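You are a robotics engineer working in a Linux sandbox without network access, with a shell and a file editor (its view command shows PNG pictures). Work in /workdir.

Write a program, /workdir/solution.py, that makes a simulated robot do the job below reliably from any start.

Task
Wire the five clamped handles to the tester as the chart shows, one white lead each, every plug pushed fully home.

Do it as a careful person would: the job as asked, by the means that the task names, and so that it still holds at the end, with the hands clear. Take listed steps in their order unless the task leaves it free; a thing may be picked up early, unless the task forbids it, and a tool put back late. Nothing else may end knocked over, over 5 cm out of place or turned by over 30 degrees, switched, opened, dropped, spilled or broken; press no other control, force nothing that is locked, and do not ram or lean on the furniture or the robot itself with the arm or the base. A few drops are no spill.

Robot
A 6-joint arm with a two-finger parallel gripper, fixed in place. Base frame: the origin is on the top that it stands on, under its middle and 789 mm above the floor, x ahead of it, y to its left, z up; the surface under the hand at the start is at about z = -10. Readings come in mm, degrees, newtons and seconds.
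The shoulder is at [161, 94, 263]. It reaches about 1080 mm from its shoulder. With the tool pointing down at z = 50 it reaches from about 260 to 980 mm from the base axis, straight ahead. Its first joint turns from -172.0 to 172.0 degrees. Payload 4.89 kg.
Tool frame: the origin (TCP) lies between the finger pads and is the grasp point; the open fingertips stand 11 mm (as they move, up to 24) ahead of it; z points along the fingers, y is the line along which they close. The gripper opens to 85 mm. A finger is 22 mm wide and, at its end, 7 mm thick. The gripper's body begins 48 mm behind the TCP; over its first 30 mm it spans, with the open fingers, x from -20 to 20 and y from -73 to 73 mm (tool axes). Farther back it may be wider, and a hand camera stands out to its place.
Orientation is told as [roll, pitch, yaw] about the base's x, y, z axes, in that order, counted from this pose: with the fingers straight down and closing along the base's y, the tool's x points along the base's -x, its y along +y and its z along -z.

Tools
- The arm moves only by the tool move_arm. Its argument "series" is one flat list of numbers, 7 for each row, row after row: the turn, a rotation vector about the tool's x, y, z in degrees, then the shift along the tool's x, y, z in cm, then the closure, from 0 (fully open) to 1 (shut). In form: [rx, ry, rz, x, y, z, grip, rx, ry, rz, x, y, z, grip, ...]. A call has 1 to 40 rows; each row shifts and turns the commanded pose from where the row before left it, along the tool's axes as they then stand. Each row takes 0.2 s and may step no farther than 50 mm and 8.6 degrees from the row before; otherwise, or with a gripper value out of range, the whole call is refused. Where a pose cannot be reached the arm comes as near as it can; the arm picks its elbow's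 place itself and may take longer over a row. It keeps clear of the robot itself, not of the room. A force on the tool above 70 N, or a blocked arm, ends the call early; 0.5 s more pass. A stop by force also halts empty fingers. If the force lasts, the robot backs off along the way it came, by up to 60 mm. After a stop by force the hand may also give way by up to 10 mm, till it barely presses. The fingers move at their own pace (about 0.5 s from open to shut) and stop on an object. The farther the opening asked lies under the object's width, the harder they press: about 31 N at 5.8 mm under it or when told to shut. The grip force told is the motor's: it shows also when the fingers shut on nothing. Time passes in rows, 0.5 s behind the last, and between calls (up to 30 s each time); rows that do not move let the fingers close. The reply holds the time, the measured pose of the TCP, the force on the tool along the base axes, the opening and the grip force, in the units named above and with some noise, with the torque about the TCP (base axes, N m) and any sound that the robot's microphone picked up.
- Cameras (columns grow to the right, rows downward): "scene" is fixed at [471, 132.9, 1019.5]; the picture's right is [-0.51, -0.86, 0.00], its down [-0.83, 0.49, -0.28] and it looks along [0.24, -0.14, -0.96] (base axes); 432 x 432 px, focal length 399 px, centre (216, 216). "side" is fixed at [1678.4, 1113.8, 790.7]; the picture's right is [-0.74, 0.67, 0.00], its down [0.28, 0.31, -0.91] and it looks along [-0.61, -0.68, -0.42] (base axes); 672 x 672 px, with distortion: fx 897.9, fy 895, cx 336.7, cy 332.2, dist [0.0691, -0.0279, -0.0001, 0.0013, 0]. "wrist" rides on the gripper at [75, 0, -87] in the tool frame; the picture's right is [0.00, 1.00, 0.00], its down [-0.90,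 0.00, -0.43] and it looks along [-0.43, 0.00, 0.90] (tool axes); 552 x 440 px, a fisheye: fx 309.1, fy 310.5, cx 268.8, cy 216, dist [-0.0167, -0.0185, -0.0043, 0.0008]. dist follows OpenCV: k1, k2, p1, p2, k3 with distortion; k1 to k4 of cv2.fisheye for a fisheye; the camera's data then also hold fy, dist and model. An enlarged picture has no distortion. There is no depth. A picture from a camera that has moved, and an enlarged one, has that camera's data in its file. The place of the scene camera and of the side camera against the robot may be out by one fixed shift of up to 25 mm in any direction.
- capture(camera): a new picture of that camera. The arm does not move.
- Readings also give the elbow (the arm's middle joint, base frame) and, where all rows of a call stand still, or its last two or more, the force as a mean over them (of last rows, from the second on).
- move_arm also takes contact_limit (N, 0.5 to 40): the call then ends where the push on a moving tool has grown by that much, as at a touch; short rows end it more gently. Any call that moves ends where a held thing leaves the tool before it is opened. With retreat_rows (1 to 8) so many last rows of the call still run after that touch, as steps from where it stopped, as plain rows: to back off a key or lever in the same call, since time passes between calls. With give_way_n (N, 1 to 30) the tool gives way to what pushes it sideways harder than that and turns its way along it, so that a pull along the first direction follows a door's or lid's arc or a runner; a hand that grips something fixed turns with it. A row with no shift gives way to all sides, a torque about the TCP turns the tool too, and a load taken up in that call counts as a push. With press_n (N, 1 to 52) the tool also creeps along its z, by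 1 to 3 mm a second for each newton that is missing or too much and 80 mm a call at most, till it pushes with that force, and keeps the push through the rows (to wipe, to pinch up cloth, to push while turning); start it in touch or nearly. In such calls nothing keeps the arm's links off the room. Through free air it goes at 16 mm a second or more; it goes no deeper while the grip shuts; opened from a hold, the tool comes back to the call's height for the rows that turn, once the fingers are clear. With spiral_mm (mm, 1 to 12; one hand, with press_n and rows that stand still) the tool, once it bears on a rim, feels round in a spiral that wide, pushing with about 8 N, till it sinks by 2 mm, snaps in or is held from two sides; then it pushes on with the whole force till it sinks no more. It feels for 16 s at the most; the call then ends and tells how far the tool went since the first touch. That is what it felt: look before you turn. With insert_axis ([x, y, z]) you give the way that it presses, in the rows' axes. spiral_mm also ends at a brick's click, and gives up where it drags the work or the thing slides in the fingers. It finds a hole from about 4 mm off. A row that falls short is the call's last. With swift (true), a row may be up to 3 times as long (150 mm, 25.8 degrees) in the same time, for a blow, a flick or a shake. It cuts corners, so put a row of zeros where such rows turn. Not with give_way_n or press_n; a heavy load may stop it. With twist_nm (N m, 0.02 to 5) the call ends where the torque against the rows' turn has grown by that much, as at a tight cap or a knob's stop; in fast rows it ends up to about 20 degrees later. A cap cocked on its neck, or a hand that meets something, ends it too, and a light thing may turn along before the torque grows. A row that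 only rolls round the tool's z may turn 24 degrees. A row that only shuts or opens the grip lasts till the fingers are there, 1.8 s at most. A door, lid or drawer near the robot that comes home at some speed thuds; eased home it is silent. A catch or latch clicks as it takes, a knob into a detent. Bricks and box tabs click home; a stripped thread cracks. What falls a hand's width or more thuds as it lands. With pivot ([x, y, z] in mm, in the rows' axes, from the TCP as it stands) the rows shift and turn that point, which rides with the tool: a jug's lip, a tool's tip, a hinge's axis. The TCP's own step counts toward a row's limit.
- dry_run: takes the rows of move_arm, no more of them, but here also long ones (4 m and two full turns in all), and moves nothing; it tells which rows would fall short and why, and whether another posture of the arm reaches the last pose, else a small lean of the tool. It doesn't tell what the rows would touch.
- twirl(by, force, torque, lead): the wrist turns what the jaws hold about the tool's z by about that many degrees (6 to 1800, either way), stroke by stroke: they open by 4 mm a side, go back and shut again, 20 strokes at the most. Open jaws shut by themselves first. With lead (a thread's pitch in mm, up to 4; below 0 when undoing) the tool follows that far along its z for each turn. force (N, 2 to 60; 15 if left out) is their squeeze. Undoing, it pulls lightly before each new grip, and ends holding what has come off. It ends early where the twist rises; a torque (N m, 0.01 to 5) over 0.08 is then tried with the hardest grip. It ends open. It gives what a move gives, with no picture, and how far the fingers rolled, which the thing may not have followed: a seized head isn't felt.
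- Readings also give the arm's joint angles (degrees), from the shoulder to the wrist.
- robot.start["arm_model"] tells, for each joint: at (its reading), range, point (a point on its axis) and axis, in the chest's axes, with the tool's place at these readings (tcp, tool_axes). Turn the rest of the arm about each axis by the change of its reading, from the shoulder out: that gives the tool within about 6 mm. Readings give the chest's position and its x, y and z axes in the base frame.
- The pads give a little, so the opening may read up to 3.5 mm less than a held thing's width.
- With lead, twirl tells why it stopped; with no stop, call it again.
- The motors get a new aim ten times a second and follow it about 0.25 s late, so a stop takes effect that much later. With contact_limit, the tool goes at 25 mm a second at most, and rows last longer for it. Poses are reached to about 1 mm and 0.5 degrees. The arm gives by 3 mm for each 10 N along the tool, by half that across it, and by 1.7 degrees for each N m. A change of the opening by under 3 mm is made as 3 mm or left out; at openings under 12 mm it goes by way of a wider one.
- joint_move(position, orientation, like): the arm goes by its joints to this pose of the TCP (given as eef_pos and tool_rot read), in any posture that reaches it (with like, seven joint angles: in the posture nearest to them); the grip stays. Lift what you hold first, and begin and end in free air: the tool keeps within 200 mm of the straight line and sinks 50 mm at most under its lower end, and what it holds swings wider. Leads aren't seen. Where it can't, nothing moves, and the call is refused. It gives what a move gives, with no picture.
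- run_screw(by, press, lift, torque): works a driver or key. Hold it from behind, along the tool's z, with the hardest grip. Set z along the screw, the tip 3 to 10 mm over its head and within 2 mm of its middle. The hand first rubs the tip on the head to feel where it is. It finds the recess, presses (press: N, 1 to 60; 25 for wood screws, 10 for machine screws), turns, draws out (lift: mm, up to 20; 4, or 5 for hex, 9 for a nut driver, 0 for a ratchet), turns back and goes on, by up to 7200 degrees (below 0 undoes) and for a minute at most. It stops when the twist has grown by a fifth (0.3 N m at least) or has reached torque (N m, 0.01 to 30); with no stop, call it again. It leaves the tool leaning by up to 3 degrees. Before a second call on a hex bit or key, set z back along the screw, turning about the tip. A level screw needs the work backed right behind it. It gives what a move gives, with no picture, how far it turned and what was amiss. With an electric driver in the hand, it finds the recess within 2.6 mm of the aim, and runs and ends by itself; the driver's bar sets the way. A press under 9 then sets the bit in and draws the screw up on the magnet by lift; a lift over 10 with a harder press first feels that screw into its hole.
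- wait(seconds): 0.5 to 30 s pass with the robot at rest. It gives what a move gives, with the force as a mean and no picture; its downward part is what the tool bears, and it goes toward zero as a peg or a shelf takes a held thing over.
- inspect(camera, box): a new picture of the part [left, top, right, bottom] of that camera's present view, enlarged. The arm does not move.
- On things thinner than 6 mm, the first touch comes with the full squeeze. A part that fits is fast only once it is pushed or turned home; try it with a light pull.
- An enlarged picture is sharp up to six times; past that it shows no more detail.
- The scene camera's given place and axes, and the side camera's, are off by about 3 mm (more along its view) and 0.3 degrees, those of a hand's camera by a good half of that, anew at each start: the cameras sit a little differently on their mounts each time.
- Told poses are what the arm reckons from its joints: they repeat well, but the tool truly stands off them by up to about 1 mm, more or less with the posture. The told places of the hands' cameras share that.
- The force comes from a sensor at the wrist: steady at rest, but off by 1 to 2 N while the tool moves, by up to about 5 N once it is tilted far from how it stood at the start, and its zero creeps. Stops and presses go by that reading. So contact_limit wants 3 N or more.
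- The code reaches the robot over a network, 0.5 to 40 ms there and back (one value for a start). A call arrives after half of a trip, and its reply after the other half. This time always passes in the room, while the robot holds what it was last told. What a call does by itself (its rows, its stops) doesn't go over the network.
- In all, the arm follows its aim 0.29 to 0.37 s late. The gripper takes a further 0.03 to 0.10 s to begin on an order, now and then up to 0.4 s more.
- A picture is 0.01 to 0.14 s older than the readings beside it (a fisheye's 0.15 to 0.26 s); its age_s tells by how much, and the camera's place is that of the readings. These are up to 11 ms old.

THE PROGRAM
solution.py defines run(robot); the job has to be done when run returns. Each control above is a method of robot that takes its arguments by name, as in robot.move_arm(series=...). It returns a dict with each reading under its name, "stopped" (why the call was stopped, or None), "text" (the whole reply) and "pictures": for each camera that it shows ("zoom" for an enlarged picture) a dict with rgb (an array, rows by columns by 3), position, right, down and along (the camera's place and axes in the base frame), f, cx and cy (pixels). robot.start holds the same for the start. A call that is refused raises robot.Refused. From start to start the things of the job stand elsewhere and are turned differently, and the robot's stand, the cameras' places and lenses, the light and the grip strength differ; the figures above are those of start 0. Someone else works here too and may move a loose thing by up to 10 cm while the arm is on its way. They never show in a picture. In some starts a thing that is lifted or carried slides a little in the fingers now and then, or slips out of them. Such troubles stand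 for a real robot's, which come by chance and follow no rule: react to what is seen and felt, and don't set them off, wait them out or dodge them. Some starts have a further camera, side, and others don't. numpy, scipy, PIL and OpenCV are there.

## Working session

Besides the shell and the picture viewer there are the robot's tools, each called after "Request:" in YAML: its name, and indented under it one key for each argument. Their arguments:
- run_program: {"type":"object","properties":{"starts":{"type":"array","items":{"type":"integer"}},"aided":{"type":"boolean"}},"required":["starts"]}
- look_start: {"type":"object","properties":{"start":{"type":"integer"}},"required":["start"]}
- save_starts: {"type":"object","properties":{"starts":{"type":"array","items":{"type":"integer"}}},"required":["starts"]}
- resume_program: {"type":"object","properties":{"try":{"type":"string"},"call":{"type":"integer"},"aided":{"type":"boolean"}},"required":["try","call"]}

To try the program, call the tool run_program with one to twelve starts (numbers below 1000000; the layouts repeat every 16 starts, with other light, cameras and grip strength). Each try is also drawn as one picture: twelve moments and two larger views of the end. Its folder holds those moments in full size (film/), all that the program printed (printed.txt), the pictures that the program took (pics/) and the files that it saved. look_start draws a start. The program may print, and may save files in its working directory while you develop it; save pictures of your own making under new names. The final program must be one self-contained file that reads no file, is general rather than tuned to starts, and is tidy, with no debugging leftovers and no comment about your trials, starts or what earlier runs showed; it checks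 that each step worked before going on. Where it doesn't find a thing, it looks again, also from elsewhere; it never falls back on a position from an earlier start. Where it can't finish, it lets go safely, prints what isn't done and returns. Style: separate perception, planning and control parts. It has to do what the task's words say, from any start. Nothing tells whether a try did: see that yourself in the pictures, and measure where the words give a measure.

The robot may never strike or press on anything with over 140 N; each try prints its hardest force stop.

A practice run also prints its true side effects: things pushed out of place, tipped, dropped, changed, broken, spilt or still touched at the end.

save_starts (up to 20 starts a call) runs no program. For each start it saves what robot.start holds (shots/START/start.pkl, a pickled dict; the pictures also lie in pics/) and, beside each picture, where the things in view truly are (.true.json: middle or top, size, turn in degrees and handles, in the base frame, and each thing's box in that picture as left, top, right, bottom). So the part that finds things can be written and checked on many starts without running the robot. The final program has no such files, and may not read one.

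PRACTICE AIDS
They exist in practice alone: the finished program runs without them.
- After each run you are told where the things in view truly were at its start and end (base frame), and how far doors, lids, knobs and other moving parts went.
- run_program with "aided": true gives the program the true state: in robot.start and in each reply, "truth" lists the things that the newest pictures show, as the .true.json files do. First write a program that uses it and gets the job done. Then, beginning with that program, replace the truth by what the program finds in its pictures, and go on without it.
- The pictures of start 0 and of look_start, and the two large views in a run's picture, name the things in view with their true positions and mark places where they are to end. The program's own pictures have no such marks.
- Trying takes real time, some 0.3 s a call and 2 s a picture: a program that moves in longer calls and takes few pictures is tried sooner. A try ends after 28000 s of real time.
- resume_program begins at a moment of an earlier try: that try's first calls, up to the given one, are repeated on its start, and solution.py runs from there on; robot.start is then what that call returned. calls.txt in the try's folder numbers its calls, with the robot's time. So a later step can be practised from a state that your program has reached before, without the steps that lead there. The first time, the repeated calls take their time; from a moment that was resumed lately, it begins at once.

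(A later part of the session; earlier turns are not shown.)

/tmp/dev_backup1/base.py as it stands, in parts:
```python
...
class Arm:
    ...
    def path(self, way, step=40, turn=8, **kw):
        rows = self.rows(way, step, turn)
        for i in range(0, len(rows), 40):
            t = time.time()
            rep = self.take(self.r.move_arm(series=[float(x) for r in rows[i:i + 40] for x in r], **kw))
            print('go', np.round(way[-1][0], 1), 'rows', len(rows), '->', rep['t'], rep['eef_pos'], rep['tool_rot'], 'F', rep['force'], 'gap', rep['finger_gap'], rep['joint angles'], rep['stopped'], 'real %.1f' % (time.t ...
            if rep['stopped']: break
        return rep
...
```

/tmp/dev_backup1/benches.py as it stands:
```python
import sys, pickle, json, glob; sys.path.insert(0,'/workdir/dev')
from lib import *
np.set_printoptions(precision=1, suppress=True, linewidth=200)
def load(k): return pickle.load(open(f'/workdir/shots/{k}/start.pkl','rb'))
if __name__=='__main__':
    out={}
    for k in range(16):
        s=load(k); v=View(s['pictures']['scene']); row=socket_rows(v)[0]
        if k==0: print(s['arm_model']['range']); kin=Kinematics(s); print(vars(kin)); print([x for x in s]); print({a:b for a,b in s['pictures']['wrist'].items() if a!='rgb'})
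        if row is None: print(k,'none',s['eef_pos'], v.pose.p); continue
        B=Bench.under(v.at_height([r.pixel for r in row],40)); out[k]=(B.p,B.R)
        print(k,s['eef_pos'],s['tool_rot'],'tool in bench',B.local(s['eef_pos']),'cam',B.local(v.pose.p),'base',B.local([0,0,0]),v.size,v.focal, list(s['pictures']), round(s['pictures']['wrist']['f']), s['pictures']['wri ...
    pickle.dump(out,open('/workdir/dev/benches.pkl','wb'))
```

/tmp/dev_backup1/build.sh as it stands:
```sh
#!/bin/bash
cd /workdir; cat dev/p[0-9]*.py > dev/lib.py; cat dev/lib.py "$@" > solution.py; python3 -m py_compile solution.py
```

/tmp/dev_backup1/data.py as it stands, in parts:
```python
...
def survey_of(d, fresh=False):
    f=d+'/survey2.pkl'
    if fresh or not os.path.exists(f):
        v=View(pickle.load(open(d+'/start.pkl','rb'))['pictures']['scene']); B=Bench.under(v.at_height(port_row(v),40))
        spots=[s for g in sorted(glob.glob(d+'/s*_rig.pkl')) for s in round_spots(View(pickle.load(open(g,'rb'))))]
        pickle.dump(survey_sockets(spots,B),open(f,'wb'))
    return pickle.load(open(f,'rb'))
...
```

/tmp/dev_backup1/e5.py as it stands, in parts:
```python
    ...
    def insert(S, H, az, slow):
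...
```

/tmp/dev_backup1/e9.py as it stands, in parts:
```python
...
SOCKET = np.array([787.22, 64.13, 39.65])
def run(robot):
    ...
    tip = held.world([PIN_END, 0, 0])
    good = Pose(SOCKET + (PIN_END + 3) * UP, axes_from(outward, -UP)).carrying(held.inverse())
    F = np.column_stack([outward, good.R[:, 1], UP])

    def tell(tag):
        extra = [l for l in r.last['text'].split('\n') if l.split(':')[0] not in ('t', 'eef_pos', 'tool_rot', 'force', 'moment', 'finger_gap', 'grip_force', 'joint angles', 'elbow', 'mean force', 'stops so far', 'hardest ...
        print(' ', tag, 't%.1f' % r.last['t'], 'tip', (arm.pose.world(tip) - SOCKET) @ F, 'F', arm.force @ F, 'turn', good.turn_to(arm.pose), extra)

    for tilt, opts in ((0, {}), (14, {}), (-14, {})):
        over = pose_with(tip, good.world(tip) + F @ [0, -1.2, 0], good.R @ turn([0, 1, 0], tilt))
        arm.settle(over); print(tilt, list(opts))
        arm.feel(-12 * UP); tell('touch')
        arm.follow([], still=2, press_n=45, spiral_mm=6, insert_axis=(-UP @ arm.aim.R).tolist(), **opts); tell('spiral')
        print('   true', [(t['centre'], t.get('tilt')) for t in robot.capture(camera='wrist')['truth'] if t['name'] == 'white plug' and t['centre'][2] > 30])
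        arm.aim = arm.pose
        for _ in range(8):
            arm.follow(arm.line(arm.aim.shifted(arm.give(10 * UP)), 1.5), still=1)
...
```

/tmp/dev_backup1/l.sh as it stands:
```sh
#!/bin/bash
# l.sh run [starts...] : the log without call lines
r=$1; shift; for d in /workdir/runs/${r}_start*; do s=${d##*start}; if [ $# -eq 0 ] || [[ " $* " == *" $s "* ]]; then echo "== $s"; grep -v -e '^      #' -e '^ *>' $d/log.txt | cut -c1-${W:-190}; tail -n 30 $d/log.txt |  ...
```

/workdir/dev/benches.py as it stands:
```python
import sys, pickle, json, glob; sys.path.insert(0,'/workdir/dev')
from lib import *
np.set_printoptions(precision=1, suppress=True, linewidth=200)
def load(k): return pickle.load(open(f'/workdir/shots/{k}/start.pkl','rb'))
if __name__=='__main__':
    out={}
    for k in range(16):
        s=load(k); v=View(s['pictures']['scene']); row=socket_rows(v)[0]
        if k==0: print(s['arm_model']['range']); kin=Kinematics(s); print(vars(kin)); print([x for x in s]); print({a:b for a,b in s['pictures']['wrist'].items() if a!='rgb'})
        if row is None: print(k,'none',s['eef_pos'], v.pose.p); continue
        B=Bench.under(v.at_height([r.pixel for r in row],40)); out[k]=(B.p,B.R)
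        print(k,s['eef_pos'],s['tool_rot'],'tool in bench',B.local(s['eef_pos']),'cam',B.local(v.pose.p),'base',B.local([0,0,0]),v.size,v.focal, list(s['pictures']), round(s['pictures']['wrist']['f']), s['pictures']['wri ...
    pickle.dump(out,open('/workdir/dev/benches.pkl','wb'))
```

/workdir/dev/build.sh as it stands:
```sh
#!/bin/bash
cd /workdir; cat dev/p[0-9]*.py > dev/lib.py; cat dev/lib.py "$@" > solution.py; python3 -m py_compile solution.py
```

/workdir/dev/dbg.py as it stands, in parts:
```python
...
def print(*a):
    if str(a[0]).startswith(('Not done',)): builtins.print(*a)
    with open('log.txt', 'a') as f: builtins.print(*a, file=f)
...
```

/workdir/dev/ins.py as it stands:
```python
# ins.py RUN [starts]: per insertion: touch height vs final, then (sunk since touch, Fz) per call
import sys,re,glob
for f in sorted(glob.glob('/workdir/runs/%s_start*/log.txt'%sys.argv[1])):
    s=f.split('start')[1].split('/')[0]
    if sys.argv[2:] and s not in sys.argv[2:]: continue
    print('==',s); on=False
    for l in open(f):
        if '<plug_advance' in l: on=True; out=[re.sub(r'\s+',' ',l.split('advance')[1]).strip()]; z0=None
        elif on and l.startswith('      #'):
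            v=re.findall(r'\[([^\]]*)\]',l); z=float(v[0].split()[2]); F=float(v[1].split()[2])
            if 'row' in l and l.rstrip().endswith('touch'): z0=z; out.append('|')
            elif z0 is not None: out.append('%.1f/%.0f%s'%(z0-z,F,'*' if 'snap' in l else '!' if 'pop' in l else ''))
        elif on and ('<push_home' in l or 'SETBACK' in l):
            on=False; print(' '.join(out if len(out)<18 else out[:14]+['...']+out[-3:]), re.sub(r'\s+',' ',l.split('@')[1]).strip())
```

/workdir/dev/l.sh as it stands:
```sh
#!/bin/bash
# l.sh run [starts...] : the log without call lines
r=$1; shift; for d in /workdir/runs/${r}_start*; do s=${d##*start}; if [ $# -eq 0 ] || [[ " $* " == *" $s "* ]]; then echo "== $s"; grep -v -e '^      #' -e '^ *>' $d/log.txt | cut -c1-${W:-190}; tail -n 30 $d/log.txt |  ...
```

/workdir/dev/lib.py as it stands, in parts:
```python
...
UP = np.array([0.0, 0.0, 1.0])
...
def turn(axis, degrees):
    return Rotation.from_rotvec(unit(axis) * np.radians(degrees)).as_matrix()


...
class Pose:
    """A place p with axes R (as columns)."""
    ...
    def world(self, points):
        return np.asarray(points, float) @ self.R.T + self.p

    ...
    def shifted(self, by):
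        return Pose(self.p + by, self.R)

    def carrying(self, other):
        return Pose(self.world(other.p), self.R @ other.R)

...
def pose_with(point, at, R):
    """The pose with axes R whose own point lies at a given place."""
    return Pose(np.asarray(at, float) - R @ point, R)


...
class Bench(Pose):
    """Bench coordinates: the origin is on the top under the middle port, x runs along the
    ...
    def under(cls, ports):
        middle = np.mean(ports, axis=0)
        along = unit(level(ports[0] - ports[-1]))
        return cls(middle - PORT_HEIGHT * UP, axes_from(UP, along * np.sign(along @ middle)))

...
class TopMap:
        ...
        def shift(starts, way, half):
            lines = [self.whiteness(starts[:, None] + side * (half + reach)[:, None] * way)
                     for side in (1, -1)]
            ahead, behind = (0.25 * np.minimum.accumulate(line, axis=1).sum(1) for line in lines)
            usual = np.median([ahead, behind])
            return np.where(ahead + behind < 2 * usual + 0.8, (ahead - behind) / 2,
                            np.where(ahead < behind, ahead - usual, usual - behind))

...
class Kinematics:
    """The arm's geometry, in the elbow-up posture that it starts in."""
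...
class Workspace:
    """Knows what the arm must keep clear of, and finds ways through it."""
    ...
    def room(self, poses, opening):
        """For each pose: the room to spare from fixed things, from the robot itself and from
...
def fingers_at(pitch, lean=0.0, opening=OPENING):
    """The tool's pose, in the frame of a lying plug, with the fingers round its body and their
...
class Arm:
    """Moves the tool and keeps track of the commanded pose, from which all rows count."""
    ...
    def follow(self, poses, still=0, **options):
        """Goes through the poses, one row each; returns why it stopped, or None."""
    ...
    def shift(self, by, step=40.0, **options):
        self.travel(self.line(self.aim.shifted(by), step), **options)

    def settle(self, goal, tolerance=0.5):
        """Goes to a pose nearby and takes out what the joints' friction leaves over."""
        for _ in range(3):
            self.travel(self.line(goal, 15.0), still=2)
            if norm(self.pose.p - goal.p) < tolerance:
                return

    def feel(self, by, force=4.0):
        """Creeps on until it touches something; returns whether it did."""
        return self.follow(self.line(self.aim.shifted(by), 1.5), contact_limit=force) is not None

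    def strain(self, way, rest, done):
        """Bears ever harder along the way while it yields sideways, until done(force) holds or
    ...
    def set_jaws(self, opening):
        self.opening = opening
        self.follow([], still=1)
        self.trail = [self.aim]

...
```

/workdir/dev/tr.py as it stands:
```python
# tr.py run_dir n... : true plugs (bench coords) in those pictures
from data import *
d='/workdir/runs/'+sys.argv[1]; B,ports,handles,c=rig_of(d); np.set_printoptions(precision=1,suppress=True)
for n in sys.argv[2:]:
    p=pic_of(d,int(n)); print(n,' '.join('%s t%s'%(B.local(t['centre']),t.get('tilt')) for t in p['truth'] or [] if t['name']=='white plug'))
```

```bash
cd /workdir && grep -h 'went since' runs/016_start*/log.txt | sed 's/.*\] //' | sort | uniq -c; cat > dev/e10.py <<'E'


np.set_printoptions(precision=1, suppress=True, linewidth=200)
def run(robot):
    arm = Arm(robot); arm.opening = 0; z0 = arm.pose.p[2]
    def done(f): print('%.1f %.0f' % (z0 - arm.pose.p[2], f), arm.force, arm.sounds)
    arm.strain(-UP, arm.force * 0, done); done(0)
    arm.set_jaws(26)
    print([(t['centre'], t.get('tilt')) for t in robot.capture(camera='wrist')['truth'] if t['name'] == 'white plug' and t['centre'][2] > 30])
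E
dev/build.sh dev/e10.py; sed -n '/plug_advance @344/,/push_home @421/p' runs/016_start33/log.txt | cut -c7-95 | sed -n '2,24p'
```

```text
      1 g 12.0 J6 -130.8 the tool went since the first touch: [-3.2, 0.9, -3.7]
      1 g 12.0 J6 -156.1 the tool went since the first touch: [0.8, 2.1, -2.4]
      1 g 12.0 J6 -156.4 the tool went since the first touch: [2.1, -2.8, -3.1]
      1 g 12.0 J6 103.3 the tool went since the first touch: [-2.8, -3.6, -3.8]
      1 g 12.0 J6 108.0 the tool went since the first touch: [-0.9, -2.1, -3.8]
      1 g 12.0 J6 109.9 the tool went since the first touch: [0.3, 0.8, -3.4]
      1 g 12.0 J6 97.5 the tool went since the first touch: [-2.3, -1.4, -2.5]
      1 g 12.1 J6 -143.3 the tool went since the first touch: [1.5, 1.3, -2.8]
      1 g 12.1 J6 -144.9 the tool went since the first touch: [-0.3, -0.7, -3.4]
      1 g 12.1 J6 -145.4 the tool went since the first touch: [-2.2, 3.1, -2.8]
      1 g 12.1 J6 -147.8 the tool went since the first touch: [-2.1, -2.9, -3.7]
      1 g 12.1 J6 87.6 the tool went since the first touch: [0.7, 1.4, -2.9]
      1 g 12.1 J6 89.6 the tool went since the first touch: [-1.8, 0.7, -4.6]
      1 g 12.1 J6 94.4 the tool went since the first touch: [0.6, 0.4, -4.5]
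      6 heard: snap stopped in row 2: it sank and bears again, or is held from two sides
     36 stopped in row 2: it sank and bears again, or is held from two sides
#345 t737.4 r1183 n3  [-60.1  18.   91.8] F [3.3 1.  1.6] g 12.1 J6 86.2
#346 t738.7 r1185 n3  [-58.9  18.1  91.9] F [3.3 1.2 1.8] g 12.1 J6 86.3
#347 t740.0 r1187 n3  [-59.9  18.1  92.9] F [3.6 1.5 1.2] g 12.1 J6 86.2
#348 t742.0 r1190 n9 4.0 [-59.9  18.1  85.4] F [4.2 1.  2. ] g 12.1 J6 86.2 stopped in ro
#349 t753.2 r1208 n2  [-61.3  20.1  82. ] F [3.4 0.8 2.6] g 12.1 J6 90.7 the tool went si
ind_socket @349 [ 3.6 -1.6  1.2]  
#350 t754.5 r1210 n3  [-61.2  20.1  82. ] F [2.  3.6 7.6] g 12.1 J6 90.8
#351 t755.8 r1211 n3  [-61.4  20.2  81.9] F [ 3.1  3.6 12.1] g 12.1 J6 90.8
#352 t757.1 r1212 n3  [-61.4  20.4  81.8] F [ 2.3  4.  17.3] g 12.1 J6 91.0
#353 t758.4 r1214 n3  [-61.6  20.2  80.9] F [ 1.   5.9 21.8] g 12.1 J6 91.0
#354 t759.6 r1215 n3  [-61.5  20.4  80.8] F [ 0.2  4.5 25.5] g 12.1 J6 91.3
#355 t760.9 r1217 n3  [-61.6  20.5  79.8] F [ 3.6  4.2 24.5] g 12.1 J6 91.1
#356 t762.2 r1218 n3  [-61.4  20.7  79.7] F [-0.5  4.3 30.5] g 12.1 J6 91.4
#357 t763.5 r1219 n3  [-61.5  20.7  79.6] F [ 1.6  4.2 32.6] g 12.1 J6 91.4
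#358 t764.7 r1221 n3  [-61.4  20.8  79.6] F [ 0.1  6.9 37.8] g 12.1 J6 91.5
#359 t766.0 r1222 n3  [-61.6  20.9  79.4] F [ 2.1  4.3 41.9] g 12.1 J6 91.5
#360 t767.3 r1224 n3  [-61.4  20.8  77.8] F [ 2.8  4.2 40.3] g 12.1 J6 91.5
#361 t768.6 r1225 n3  [-61.4  20.8  77.7] F [ 1.4  4.1 44.6] g 12.1 J6 91.5
#362 t769.9 r1227 n3  [-61.4  20.9  77.6] F [ 0.   3.8 49.9] g 12.1 J6 91.7
#363 t771.1 r1228 n3  [-61.4  20.9  77.5] F [ 1.6  4.  54.1] g 12.1 J6 91.7
#364 t773.0 r1230 n6  [-61.3  20.8  77.5] F [4.4 1.2 2.6] g 12.1 J6 91.6
#365 t774.7 r1233 n5  [-60.7  22.1  75.3] F [ 2.  -4.2  6.2] g 12.1 J6 95.6
#366 t776.1 r1234 n4  [-60.7  22.1  75.3] F [3.4 1.3 9. ] g 12.1 J6 95.6
```

Request:
resume_program:
  try: "016_start32"
  call: 61
  aided: true

```text
start 32: the program ran to its end; ended at 134 s after 20 calls; force stops 0; side effects: none; picture: runs/017_start32/film.png
truly, at the start (base frame, mm): white lead middle [1053.0, 20.0, -7.0]; white plug middle [1012.0, 134.0, -3.0], turned -154.0 degrees; white plug middle [1017.0, 99.0, -3.0], turned -172.0 degrees; white lead middle [1014.0, -43.0, -7.0]; white plug middle [1001.0, 72.0, -3.0], turned -172.0 degrees; white plug middle [922.0, 7.0, -3.0], turned -109.0 degrees; white lead middle [919.0, 2.0, -5.0]; white plug middle [908.0, 120.0, -3.0], turned -149.0 degrees; white plug middle [836.0, 71.0, -3.0], turned -169.0 degrees; white lead middle [442.0, -88.0, -7.0]; white plug middle [467.0, 3.0, -3.0], turned -145.0 degrees; white plug middle [409.0, 10.0, -3.0], turned -174.0 degrees; white lead middle [338.0, 11.0, -6.0]; white plug middle [452.0, 50.0, -3.0], turned 119.0 degrees; white plug middle [392.0, 81.0, -3.0], turned 133.0 degrees
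truly, at the end (base frame, mm): white lead middle [1053.0, 20.0, -7.0]; white plug middle [1012.0, 134.0, -3.0], turned -154.0 degrees; white plug middle [1017.0, 99.0, -3.0], turned -172.0 degrees; white lead middle [1014.0, -43.0, -7.0]; white plug middle [1001.0, 72.0, -3.0], turned -172.0 degrees; white plug middle [922.0, 7.0, -3.0], turned -109.0 degrees; white lead middle [919.0, 2.0, -5.0]; white plug middle [908.0, 120.0, -3.0], turned -149.0 degrees; white plug middle [836.0, 71.0, -3.0], turned -169.0 degrees; white lead middle [442.0, -87.0, -7.0]; white plug middle [467.0, 3.0, -3.0], turned -146.0 degrees; white plug middle [419.0, 11.0, -3.0], turned 173.0 degrees; white lead middle [753.0, 16.0, 50.0]; white plug middle [627.0, 105.0, -2.0], turned 165.0 degrees; white plug middle [785.0, -11.0, 54.0], turned -177.0 degrees
0.0 2 [-0.7  1.8  2.1] 
0.1 7 [-2.5  1.7  7.2] 
0.1 11 [-1.7  3.  10.9] 
0.1 15 [-2.9  2.8 15. ] 
0.2 17 [-3.7  2.8 17.3] 
0.3 20 [-2.8  4.1 20.5] 
1.7 21 [-0.8  1.7 21.3] 
1.7 25 [-1.4  2.  25.4] 
2.1 30 [-2.9  1.4 29.5] 
2.9 31 [-1.2  2.1 30.6] 
4.3 31 [-1.6  2.  30.6] 
6.1 31 [-2.1  2.4 30.9] 
6.2 35 [-1.1  1.3 34.9] 
6.3 40 [-4.5  2.6 39.8] 
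6.4 41 [-0.7  2.3 41. ] 
6.4 45 [-2.4  2.2 45.1] 
6.4 50 [-3.8  1.7 49.9] 
6.5 53 [-2.6  2.8 53.3] 
6.2 0 [-0.6  2.2  2.5] 
[([785.0, -11.0, 54.0], 2)]
```

```bash
cd /workdir && python3 - <<'E'
import pickle,glob
p=pickle.load(open(glob.glob('runs/016_start32/s048*pkl')[0],'rb')); print(p['kw'])
open('dev/e10.py','w').write('''

np.set_printoptions(precision=1, suppress=True, linewidth=200)
def run(robot):
    arm = Arm(robot); arm.opening = 0; z0 = arm.pose.p[2]; ims = []
    def shot():
        r = robot.inspect(**%r); im = np.array(r['pictures']['zoom']['rgb']); ims.append(cv2.resize(im, (300, 300 * im.shape[0] // im.shape[1]), interpolation=cv2.INTER_AREA))
        print('   shot', len(ims), [(t['centre'], t.get('tilt')) for t in r['truth'] if t['name'] == 'white plug' and t['centre'][2] > 30])
    def done(f): print('%%.1f' %% (z0 - arm.pose.p[2]), arm.force, arm.sounds)
    shot()
    def d1(f):
        done(f)
        if arm.sounds: shot(); return True
    arm.strain(-UP, arm.force * 0, d1); done(0); shot()
    arm.strain(-UP, arm.force * 0, lambda f: done(f) or f > 35); done(0); shot()
    arm.set_jaws(20); shot(); arm.shift(UP * (z0 - 2 - arm.pose.p[2]), still=2); arm.set_jaws(0)
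    arm.strain(-UP, arm.force * 0, lambda f: done(f) or f > 35); done(0); arm.set_jaws(20); shot()
    cv2.imwrite('m.png', np.vstack([np.hstack(ims[:3]), np.hstack(ims[3:])])[..., ::-1])
''' % p['kw'])
E
dev/build.sh dev/e10.py
```

```text
{'camera': 'wrist', 'box': [222, 202, 314, 303]}
```

Request:
resume_program:
  try: "016_start32"
  call: 52
  aided: true

```text
start 32: the program ran to its end; ended at 150 s after 46 calls; force stops 0; side effects: none; picture: runs/018_start32/film.png
truly, at the start (base frame, mm): white lead middle [1053.0, 20.0, -7.0]; white plug middle [1012.0, 134.0, -3.0], turned -154.0 degrees; white plug middle [1017.0, 99.0, -3.0], turned -172.0 degrees; white lead middle [1014.0, -43.0, -7.0]; white plug middle [1001.0, 72.0, -3.0], turned -172.0 degrees; white plug middle [922.0, 7.0, -3.0], turned -109.0 degrees; white lead middle [919.0, 2.0, -5.0]; white plug middle [908.0, 120.0, -3.0], turned -149.0 degrees; white plug middle [836.0, 71.0, -3.0], turned -169.0 degrees; white lead middle [442.0, -88.0, -7.0]; white plug middle [467.0, 3.0, -3.0], turned -145.0 degrees; white plug middle [409.0, 10.0, -3.0], turned -174.0 degrees; white lead middle [338.0, 11.0, -6.0]; white plug middle [452.0, 50.0, -3.0], turned 119.0 degrees; white plug middle [392.0, 81.0, -3.0], turned 133.0 degrees
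truly, at the end (base frame, mm): white lead middle [1053.0, 20.0, -7.0]; white plug middle [1012.0, 134.0, -3.0], turned -154.0 degrees; white plug middle [1017.0, 99.0, -3.0], turned -172.0 degrees; white lead middle [1014.0, -43.0, -7.0]; white plug middle [1001.0, 72.0, -3.0], turned -172.0 degrees; white plug middle [922.0, 7.0, -3.0], turned -109.0 degrees; white lead middle [919.0, 2.0, -5.0]; white plug middle [908.0, 120.0, -3.0], turned -149.0 degrees; white plug middle [836.0, 71.0, -3.0], turned -169.0 degrees; white lead middle [442.0, -87.0, -7.0]; white plug middle [467.0, 3.0, -3.0], turned -146.0 degrees; white plug middle [419.0, 11.0, -3.0], turned 173.0 degrees; white lead middle [754.0, 16.0, 50.0]; white plug middle [627.0, 105.0, -2.0], turned 165.0 degrees; white plug middle [785.0, -12.0, 54.0], turned -177.0 degrees
   shot 1 [([785.0, -10.0, 56.0], 3)]
0.0 [-0.4 -1.1  0. ] 
0.0 [-2.7  2.6  6.6] 
0.0 [-1.5  3.4 10.2] 
0.3 [-1.9  3.3 12.1] 
1.1 [-3.1  3.  15.8] 
2.0 [-4.3  2.9 18.5] 
2.1 [-1.2  2.6 21. ] 
2.2 [-3.5  3.6 25.6] 
2.5 [-3.8  1.9 27.9] heard: snap
   shot 2 [([785.0, -10.0, 54.0], 2)]
1.8 [-1.   2.8  2.1] heard: snap
   shot 3 [([785.0, -10.0, 55.0], 2)]
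1.8 [-1.   2.8  2.1] heard: snap
1.8 [-2.4  2.7  7.1] heard: snap
1.8 [-3.8  2.5 11.7] heard: snap
1.9 [-2.5  3.3 13.1] heard: snap
2.0 [-1.8  2.1 17. ] heard: snap
2.2 [-2.9  1.1 21.1] heard: snap
2.6 [-2.8  3.9 22.9] heard: snap
2.8 [-2.5  2.6 27.2] heard: snap
2.9 [-3.3  2.  29.5] heard: snap
4.5 [-1.7  1.4 30.7] heard: snap
6.1 [-1.9  2.5 30.9] heard: snap
7.9 [-0.3  0.9 30.6] heard: snap
8.0 [-1.1  1.2 34.6] heard: snap
8.0 [-4.3  2.8 39.7] heard: snap
7.5 [-0.7  2.7  0.8] heard: snap
   shot 4 [([785.0, -11.0, 55.0], 2)]
   shot 5 [([785.0, -11.0, 55.0], 3)]
2.7 [ 0.9 -0.8 -0.4] heard: snap
2.7 [-1.4  2.   6.1] heard: snap
2.8 [-3.2  2.  10.9] heard: snap
3.2 [-4.1  1.4 14.6] heard: snap
3.4 [-3.3  2.6 16.9] heard: snap
3.5 [-4.9  2.2 21.8] heard: snap
3.6 [-1.4  1.8 24.6] heard: snap
3.8 [-3.7  2.7 26.6] heard: snap
4.3 [-0.8  1.9 29. ] heard: snap
5.8 [-3.1  0.5 30.5] heard: snap
7.0 [-0.8  2.4 30.1] heard: snap
7.8 [-0.3  1.4 32.1] heard: snap
7.9 [-3.4  3.  36.2] heard: snap
7.7 [-1.  -1.   0.6] heard: snap
   shot 6 [([785.0, -12.0, 54.0], 4)]
```

View /workdir/runs/018_start32/m.png

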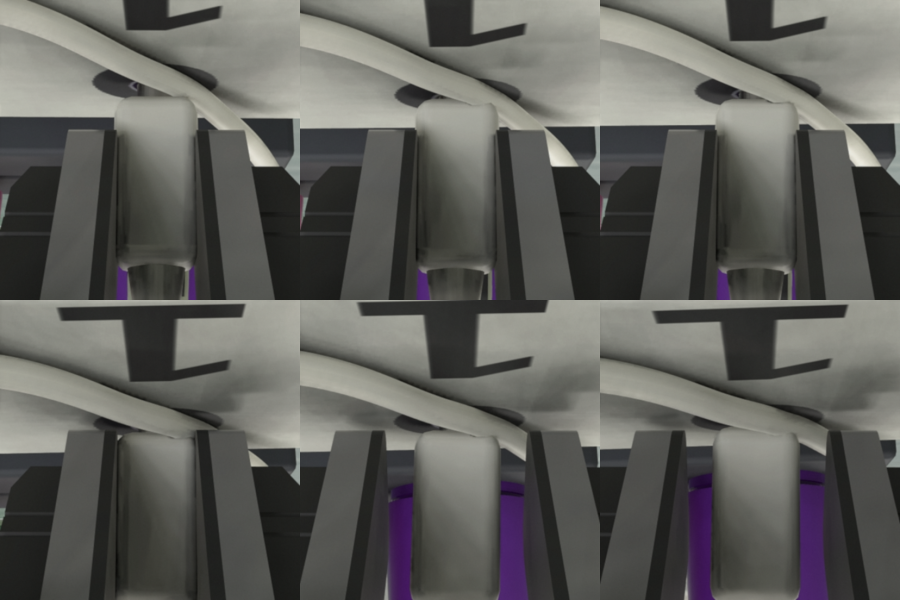

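```bash
cd /workdir; cat dev/m.py; ls runs/016_start33/*plug_in*pkl | head -3; python3 dev/m.py v/a.png 9 150 runs/016_start3[2369]/s*_wrist_plug_in.pkl
```

```text
#!/usr/bin/env python3
"""montage: m.py out cols size files..."""
import sys,cv2,numpy as np,pickle,os
out,cols,size=sys.argv[1],int(sys.argv[2]),int(sys.argv[3])
ims=[]
for f in sys.argv[4:]:
    im=pickle.load(open(f,'rb'))['rgb'][:,:,::-1].copy() if f.endswith('.pkl') else cv2.imread(f)
    s=size/max(im.shape[:2]); im=cv2.resize(im,None,fx=s,fy=s,interpolation=cv2.INTER_AREA if s<1 else cv2.INTER_CUBIC)
    cv2.putText(im,os.path.basename(f)[:-4],(3,14),0,0.45,(0,255,255),1)
    ims.append(im)
H=max(i.shape[0] for i in ims); W=max(i.shape[1] for i in ims)
ims=[np.pad(i,((0,H-i.shape[0]),(0,W-i.shape[1]),(0,0))) for i in ims]
while len(ims)%cols: ims.append(np.zeros_like(ims[0]))
cv2.imwrite(out,np.vstack([np.hstack(ims[i:i+cols]) for i in range(0,len(ims),cols)]))
runs/016_start33/s048_wrist_plug_in.pkl
runs/016_start33/s097_wrist_plug_in.pkl
runs/016_start33/s156_wrist_plug_in.pkl
```

View /workdir/v/a.png

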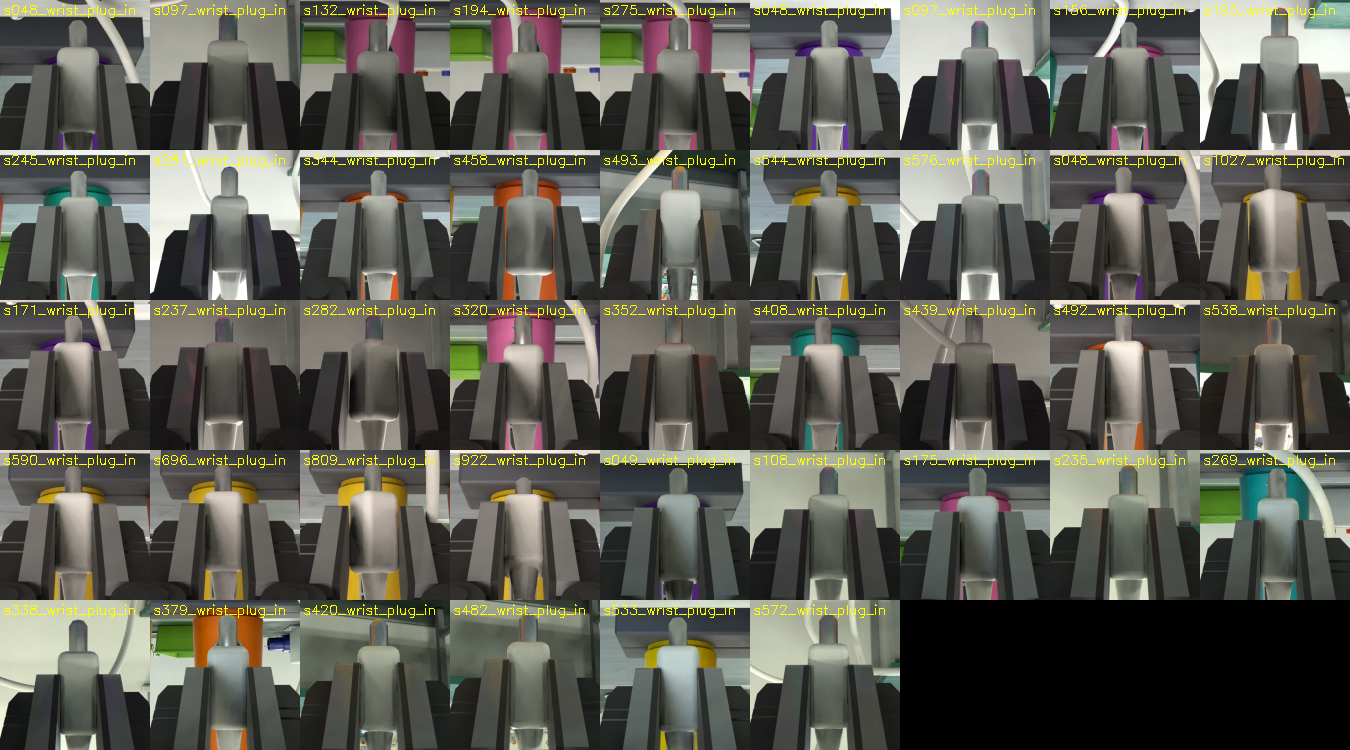

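```bash
cd /workdir && for s in 32 33 36 39; do ls runs/016_start$s | grep overview | tr '\n' ' ' | sed 's/_overview.pkl//g'; echo; done; python3 dev/m.py v/a.png 3 440 runs/016_start32/s{064,065,079,149,150,218}*overview.pkl
```

```text
s064_side s065_scene s079_side s080_scene s110_side s111_scene s149_side s150_scene s154_side s155_scene s161_side s162_scene s168_side s169_scene s175_side s176_scene s218_side s219_scene s226_side s227_scene s236_side s237_scene s246_side s247_scene s256_side s257_scene s293_side s294_scene s301_side s302_scene s311_side s312_scene s321_side s322_scene s331_side s332_scene s335_side s336_scene s338_side s339_scene 
s066_side s067_scene s118_side s119_scene s178_side s179_scene s210_side s211_scene s263_side s264_scene s309_side s310_scene s431_side s432_scene s474_side s475_scene s509_side s510_scene s561_side s562_scene s597_side s598_scene s600_side s601_scene 
s1000_scene s1104_side s1105_scene s1143_side s1144_scene s1164_side s1165_scene s1180_side s1181_scene s1198_side s1199_scene s1216_side s1217_scene s1234_side s1235_scene s1252_side s1253_scene s1256_side s1257_scene s1259_side s1260_scene s142_side s143_scene s194_side s195_scene s220_side s221_scene s263_side s264_scene s298_side s299_scene s337_side s338_scene s372_side s373_scene s424_side s425_scene s454_side s455_scene s507_side s508_scene s553_side s554_scene s668_side s669_scene s772_side s773_scene s886_side s887_scene s999_side 
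s074_side s075_scene s138_side s139_scene s201_side s202_scene s251_side s252_scene s323_side s324_scene s360_side s361_scene s405_side s406_scene s463_side s464_scene s498_side s499_scene s557_side s558_scene s588_side s589_scene s591_side s592_scene 
```

View /workdir/v/a.png

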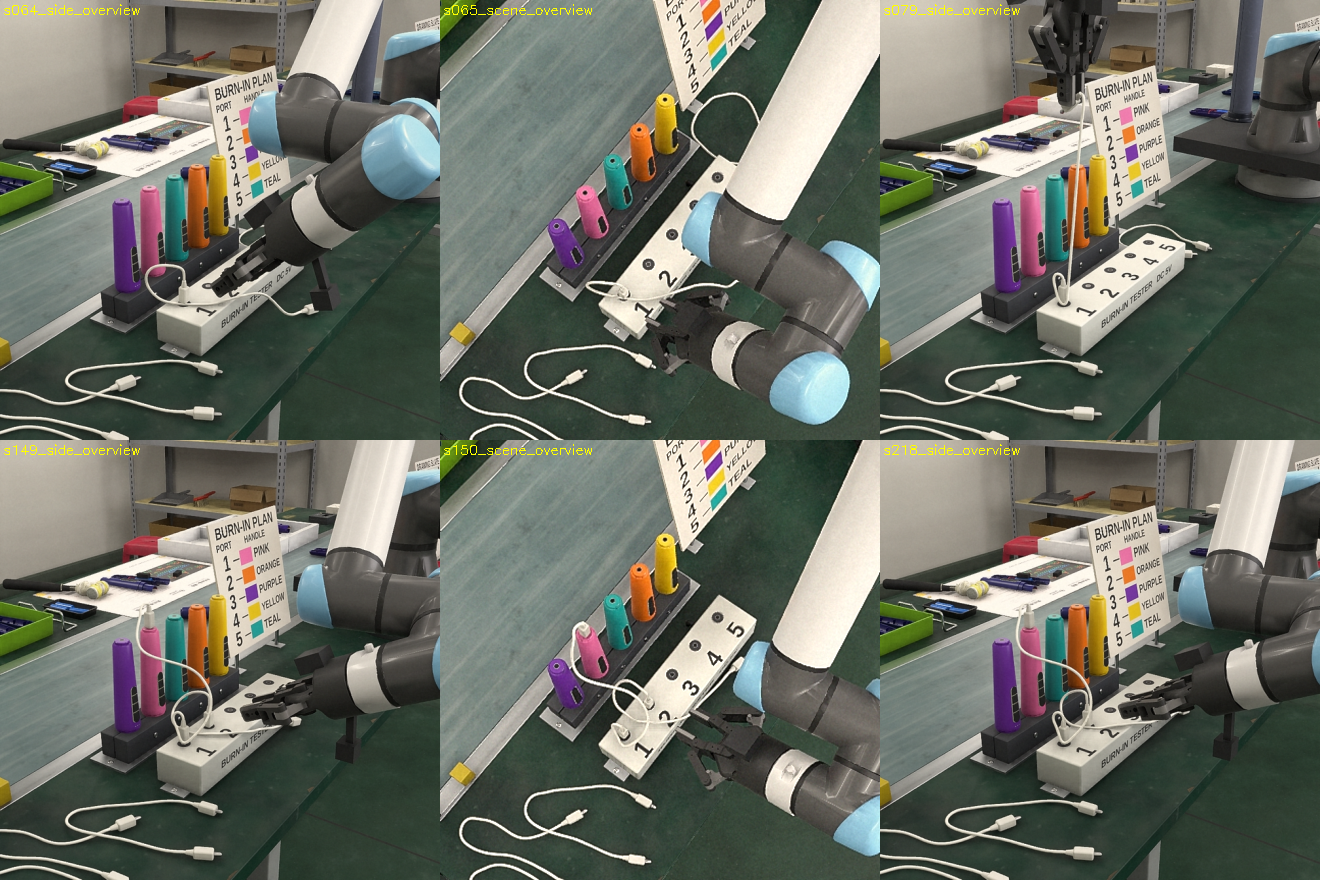

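```bash
cd /workdir && python3 dev/m.py v/a.png 3 440 runs/016_start33/s{431,597}*overview.pkl runs/016_start39/s{463,591}*overview.pkl runs/016_start36/s{668,1104}*overview.pkl; python3 dev/ins.py 016 36 | grep False | cut -c1-200;  W=130 dev/l.sh 016 36 | sed -n '/Port 4/,/@1163/p' | grep -v -e look_over -e Trying -e push_home
```

```text
@48 (-0.00 0.64) TRUE [-0.9 -0.2 -0. ] tilt 1 | 6.0/-0* 6.1/4 6.2/7 6.9/10 7.0/14 7.0/19 7.0/20 7.1/25 7.1/28 7.1/30 7.2/34 7.3/38 ... 15.2/45 15.3/50 14.8/1 134 False tip [8.2 2. 5.6]
@237 (-0.20 0.51) TRUE [-0.8 -0.3 0.9] tilt 1 | 4.7/2* 4.8/8 6.2/10 6.2/14 6.3/18 6.3/24 6.3/28 6.4/31 6.5/36 6.7/39 7.6/42 8.7/44 ... 10.5/47 11.7/49 11.7/1 255 False tip [15.1 -0.4 -0.4]
@590 (-0.00 0.65) TRUE [-0.3 -0.1 -0. ] tilt 2 | 4.1/-0* 4.2/8 4.2/10 4.4/15 4.5/21 4.5/24 4.6/30 4.7/34 4.8/39 4.9/43 5.2/46 6.5/46 ... 12.9/47 13.0/50 12.5/1 660 False tip [7.3 1.3 6.8]
@696 (0.40 0.65) TRUE [ 0.2 -0.2 -1.2] tilt 1 | 7.6/0* 7.6/8 7.6/10 7.7/16 7.8/21 7.9/24 8.0/28 8.2/34 8.3/37 8.6/42 9.3/44 10.1/45 ... 17.3/49 17.3/53 16.8/-0 763 False tip [7.4 1.3 7.3]
@809 (-0.30 0.52) TRUE [-0.2 -0.6 3.1] tilt 1 | 10.3/0* 10.3/6 10.4/11 10.4/17 10.5/22 10.5/25 10.6/31 10.7/35 11.0/37 11.6/41 12.6/44 13.3/47 ... 11.7/45 11.8/50 11.8/-0 879 False tip [12.8 0.9 -2.1]
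@922 (-0.70 0.60) TRUE [-1.7 -0. 3.1] tilt 22 | 3.2/0 3.2/5 3.4/11 3.6/15 3.7/18 4.1/22 4.6/26 4.7/32 4.8/36 4.8/39 5.0/45 6.2/46 ... 15.8/44 15.9/51 15.5/-0 991 False tip [ 3.7 2.8 10.3]
@1027 (-0.60 0.43) TRUE [-0.5 0.5 2. ] tilt 1 | 8.5/0* 8.5/9 8.6/12 8.8/16 9.0/22 9.2/27 10.0/28 11.3/31 12.1/34 12.1/38 12.1/43 12.2/49 ... 10.8/46 10.8/51 10.7/-3 1096 False tip [13.3 1.4 -3.3]
Port 4 is wired.
  <next_lead @557 P(322,42 h65 c351+)  
   <nose_up @560 0.00 TRUE [1.8 0.3 0.1] tilt 90 
   <close_on @565  move(322,41 h65 z[ 0.1 -0.1 -1. ] w12 o26 c0 cost3.9) Pose([-8.1  0.  20.5] 90.4) 
  <lay_tail @572  x-330 tail [-337.8  120.5] 
   <nose_up @579 0.00 TRUE [ 3.1 -0.5  1.1] tilt 97 
    <nose_up @582 6.01 TRUE [-0.1  0.1  1.1] tilt 97 
    <close_on @587  SLANT(-38,124 h-43 z[ 0.6 -0.5 -0.6] w12 o26 c0 cost0.1) Pose([-1.6 -0.  24.7] 46.0) 
   <plug_advance @590 (-0.00 0.65) TRUE [-0.3 -0.1 -0. ] tilt 2 
  !!SETBACK plug_in @667 the plug did not snap home
  <next_lead @680 P(-45,134 h-112 c30)  
   <nose_up @683 1.91 TRUE [0.3 0.6 0.1] tilt 90 
   <close_on @688  SLANT(-46,133 h-111 z[-0.2 -0.7 -0.7] w12 o26 c0 cost0.2) Pose([-1.5  0.  25. ] 47.0) 
  <lay_tail @694  x-134 tail [-89.9 147.6] 
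   <plug_advance @696 (0.40 0.65) TRUE [ 0.2 -0.2 -1.2] tilt 1 
  !!SETBACK plug_in @771 the plug did not snap home
  <next_lead @795 P(91,140 h-78 c21)  
   <nose_up @798 13.51 TRUE [-0.8  0.9  5.1] tilt 104 
   <close_on @803  SLANT(91,137 h-76 z[ 0.2 -0.8 -0.6] w12 o26 c0 cost0.4) Pose([-0.8  0.  24.8] 48.8) 
  <lay_tail @807  x-330 tail [-333.   100.1] 
   <plug_advance @809 (-0.30 0.52) TRUE [-0.2 -0.6  3.1] tilt 1 
  !!SETBACK plug_in @885 the plug did not snap home
  <next_lead @903 P(-68,123 h-100 c87)  
   <nose_up @906 0.00 TRUE [-1.2  0.7  6.1] tilt 58 
   <close_on @911  SLANT(-72,119 h-78 z[ 0.1 -0.7 -0.7] w12 o26 c0 cost0.0) Pose([-2.1 -0.  25.1] 44.9) 
  <lay_tail @919  x-100 tail [-142.1  141.6] 
   <plug_advance @922 (-0.70 0.60) TRUE [-1.7 -0.   3.1] tilt 22 
  !!SETBACK plug_in @998 the plug did not snap home
  <next_lead @1013 P(127,125 h-72 c321+)  
   <nose_up @1016 -0.14 TRUE [-0.3  0.7  2.1] tilt 90 
   <close_on @1021  SLANT(127,124 h-72 z[ 0.2 -0.7 -0.7] w12 o26 c0 cost0.0) Pose([-1.8 -0.  25.3] 44.6) 
  <lay_tail @1025  x-330 tail [-326.6   71.9] 
   <plug_advance @1027 (-0.60 0.43) TRUE [-0.5  0.5  2. ] tilt 1 
  !!SETBACK plug_in @1103 the plug did not snap home
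  <next_lead @1121 P(-81,136 h115 c30)  
   <nose_up @1124 0.00 TRUE [-5.5  1.3  3.1] tilt 104 
   <close_on @1129  move(-77,118 h98 z[ 0.  0. -1.] w12 o26 c0 cost0.0) Pose([ 0.2  0.  18.7] 89.7) 
  !!SETBACK lay_tail @1142 the lead's tail would not lie in the lane
  <next_lead @1158 P(-382,177 h-2 c3)  
   <nose_up @1161 0.00 TRUE [-0.3  0.8 -0.9] tilt 64 
  !!SETBACK pick @1163 a plug does not lie where it was expected
```

View /workdir/v/a.png

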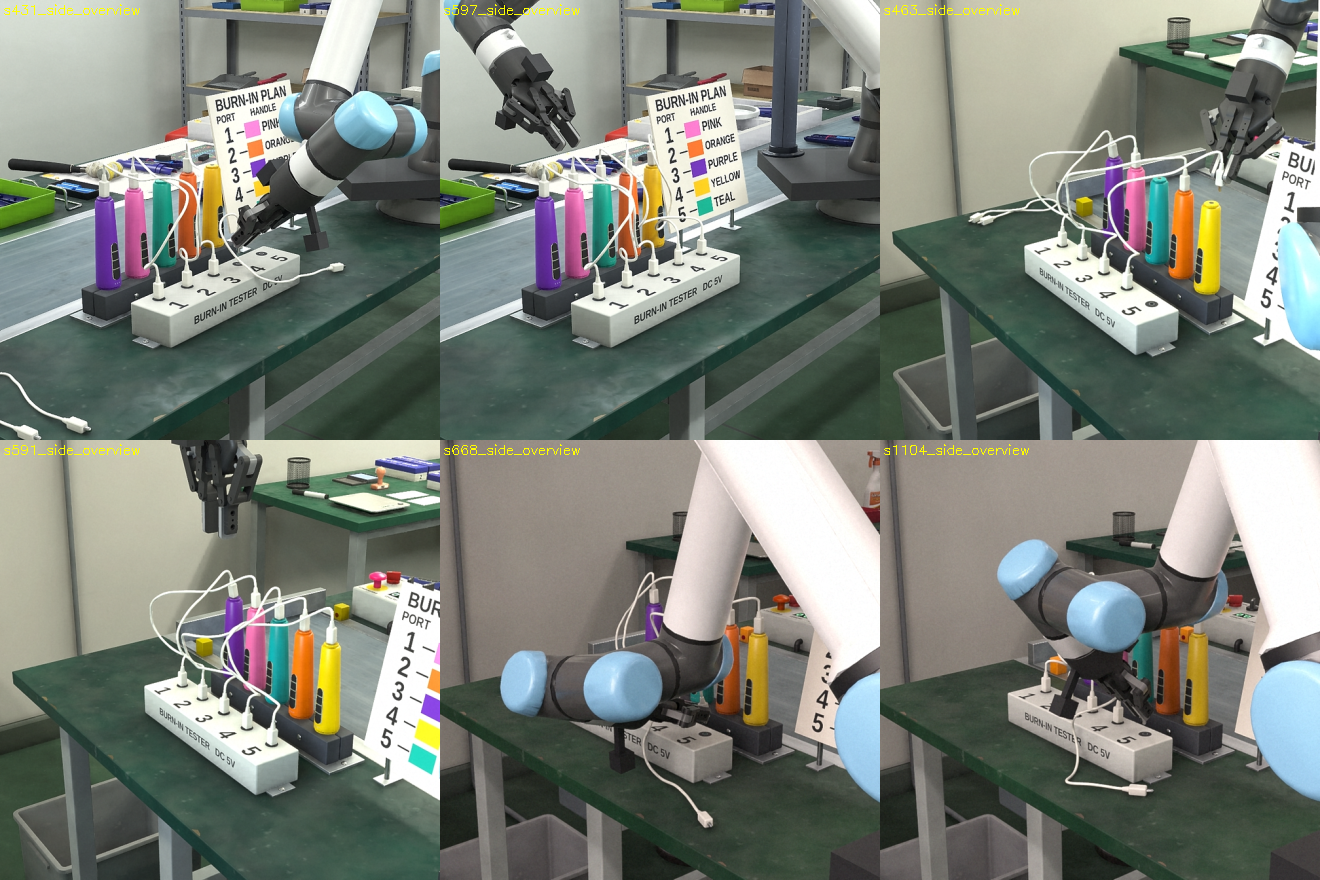

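```bash
cd /workdir; cat > /tmp/t11.py <<'E'
import sys; sys.path.insert(0,'/workdir/dev')
from data import *
Ws=[]
for k in (16,18,19,20,21,22,23,25,26,27):
    S=survey_of(f'/workdir/runs/009_start{k}'); B=Bench.under(S.ports); Ws.append(Workspace(Kinematics(load(k-16)),B))
H=list(range(0,360,15)); print(' '*10+''.join('%-4d'%h for h in H[::2]))
for v in (105,130):
    for u in (-360,-320,-280,-240,-200,-160,-120,0,80,120,160,200,240):
        row=np.full(len(H),99)
        for W in Ws:
            ps=[W.bench.carrying(Pose(np.array([u,v,6.]),turn(UP,h))).carrying(fingers_at(p)).shifted(UP*z) for h in H for p in (30,35,40,45) for z in (0,30)]
            ok=(W.room(ps,26)[0].reshape(len(H),4,2).min(2)>=1)
            row=np.minimum(row,(ok*[6,7,8,9]).max(1))
        print('%4d %4d '%(u,v)+' '.join(str(r) if r else '.' for r in row))
E
python3 /tmp/t11.py; grep -h -e 'find_free_end' runs/016_start3[369]/log.txt | cut -c17-50 | paste - - - -
```

```text
          0   30  60  90  120 150 180 210 240 270 300 330 
-360  105 . . . . . . . . . . 7 9 9 9 9 9 9 9 9 . . . . .
-320  105 . . . . . . . . . . 7 9 9 9 9 9 9 9 9 . . . . .
-280  105 . . . . . . . . . . 6 9 9 9 9 9 9 9 9 9 . . . .
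-240  105 . . . . . . . . . . 6 9 9 9 9 9 9 9 9 9 9 . . .
-200  105 . . . . . . . . . . 6 8 7 9 9 9 9 9 9 9 9 9 . .
-160  105 . . . . . . . . . . . . 7 9 9 9 9 9 9 9 9 9 7 .
-120  105 . . . . . . . . . . . . 7 9 9 9 9 9 9 9 9 9 9 .
   0  105 . . . . . . . 6 . . . . 7 9 9 9 9 9 9 9 9 9 9 .
  80  105 . . . . . . 7 6 . . . . 7 8 9 9 9 9 9 9 9 9 9 .
 120  105 . . . . . . 7 6 . . . . 7 7 7 8 9 9 9 9 9 9 9 .
 160  105 . . . . . . 6 6 . . . . . . . 6 7 9 9 9 9 9 9 .
 200  105 . . . . . . 6 9 7 . . . . . . . . 7 9 9 9 9 9 .
 240  105 . . . . . . 6 7 . . . . . . . . . . 8 9 9 9 9 .
-360  130 . . . . . . . . . 6 9 9 9 9 9 9 9 9 9 . . . . .
-320  130 . . . . . . . . . 6 9 9 9 9 9 9 9 9 9 9 . . . .
-280  130 . . . . . . . . . 6 9 9 9 9 9 9 9 9 9 9 9 . . .
-240  130 . . . . . . . . . 6 8 9 9 9 9 9 9 9 9 9 9 9 . .
-200  130 . . . . . . . . . 6 8 9 9 9 9 9 9 9 9 9 9 9 7 .
-160  130 . . 6 . . . . . . 6 8 9 9 9 9 9 9 9 9 9 9 9 8 .
-120  130 . 7 6 . . . . . . 8 8 9 9 9 9 9 9 9 9 9 9 9 9 .
   0  130 . 8 6 . . . 6 8 8 8 8 9 9 9 9 9 9 9 9 9 9 9 9 .
  80  130 . . . . . . 6 8 8 8 8 9 8 8 8 9 9 9 9 9 9 9 9 .
 120  130 . . . . . . 6 8 8 8 8 7 6 6 7 7 9 9 9 9 9 9 9 .
 160  130 . . . . . . 6 8 8 7 6 . . . . 6 7 9 9 9 9 9 9 .
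 200  130 . . . . . . 6 8 7 . . . . . . . . 7 9 9 9 9 9 6
 240  130 . . . . . . 6 8 . . . . . . . . . . 7 9 9 9 9 7
@70 P(-56,89 h170 c228)  	@182 P(-99,104 h138 c75)  	@267 P(-164,97 h168 c228)  	@478 P(-77,114 h95 c39)  
@565 P(-266,112 h166 c219)  	@198 P(-17,135 h85 c144)  	@226 P(-38,74 h-144 c189)  	@271 P(-20,73 h-117 c180)  
@341 P(-101,90 h-168 c201)  	@428 P(-129,122 h148 c111)  	@511 P(-170,99 h158 c195)  	@78 P(-71,108 h146 c240)  
@205 P(-85,102 h148 c234)  	@327 P(-196,83 h165 c204)  	@409 P(-236,80 h179 c87)  	@471 P(-220,79 h-135 c231)  
@561 P(-266,87 h-178 c225)  			
```

```bash
cd /workdir && python3 - <<'E'
s=open('dev/e9.py').read()
i=s.index("    for tilt, opts")
s=s[:i]+'''
    def truth(): print('   true', [(t['centre'], t.get('tilt')) for t in robot.capture(camera='wrist')['truth'] if t['name'] == 'white plug' and t['centre'][2] > 30])
    for tilt in (TILT,):
        over = pose_with(tip, good.world(tip) + F @ [0, -1.2, 0], good.R @ turn([0, 1, 0], tilt))
        arm.settle(over); rest = arm.force
        arm.feel(-12 * UP)
        arm.follow([], still=2, press_n=9, spiral_mm=6, insert_axis=(-UP @ arm.aim.R).tolist())
        arm.strain(-UP, rest, lambda f: f > 26); tell('half'); truth()
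        arm.set_jaws(20); truth()
        goal = pose_with(np.array([11, 0, 23.5]), SOCKET + F @ [0, -1.2, 31], good.R)
        arm.settle(goal); rest = arm.force; arm.set_jaws(0); print('gap', arm.gap); truth()
        def done(f): print('  %.1f' % (arm.pose.world([11, 0, 23.5]) - SOCKET)[2], arm.force @ F, arm.gap, arm.sounds); return 'snap' in arm.sounds or (arm.pose.world([11, 0, 23.5]) - SOCKET)[2] < 18
        arm.strain(-UP, rest, done); truth()
        robot.inspect(camera='wrist', box=[210, 170, 330, 300])
    arm.set_jaws(26); truth()
'''
open('dev/e11.py','w').write(s+'TILT = 14\n')
E
dev/build.sh dev/e11.py
```

```text
(no output)
```

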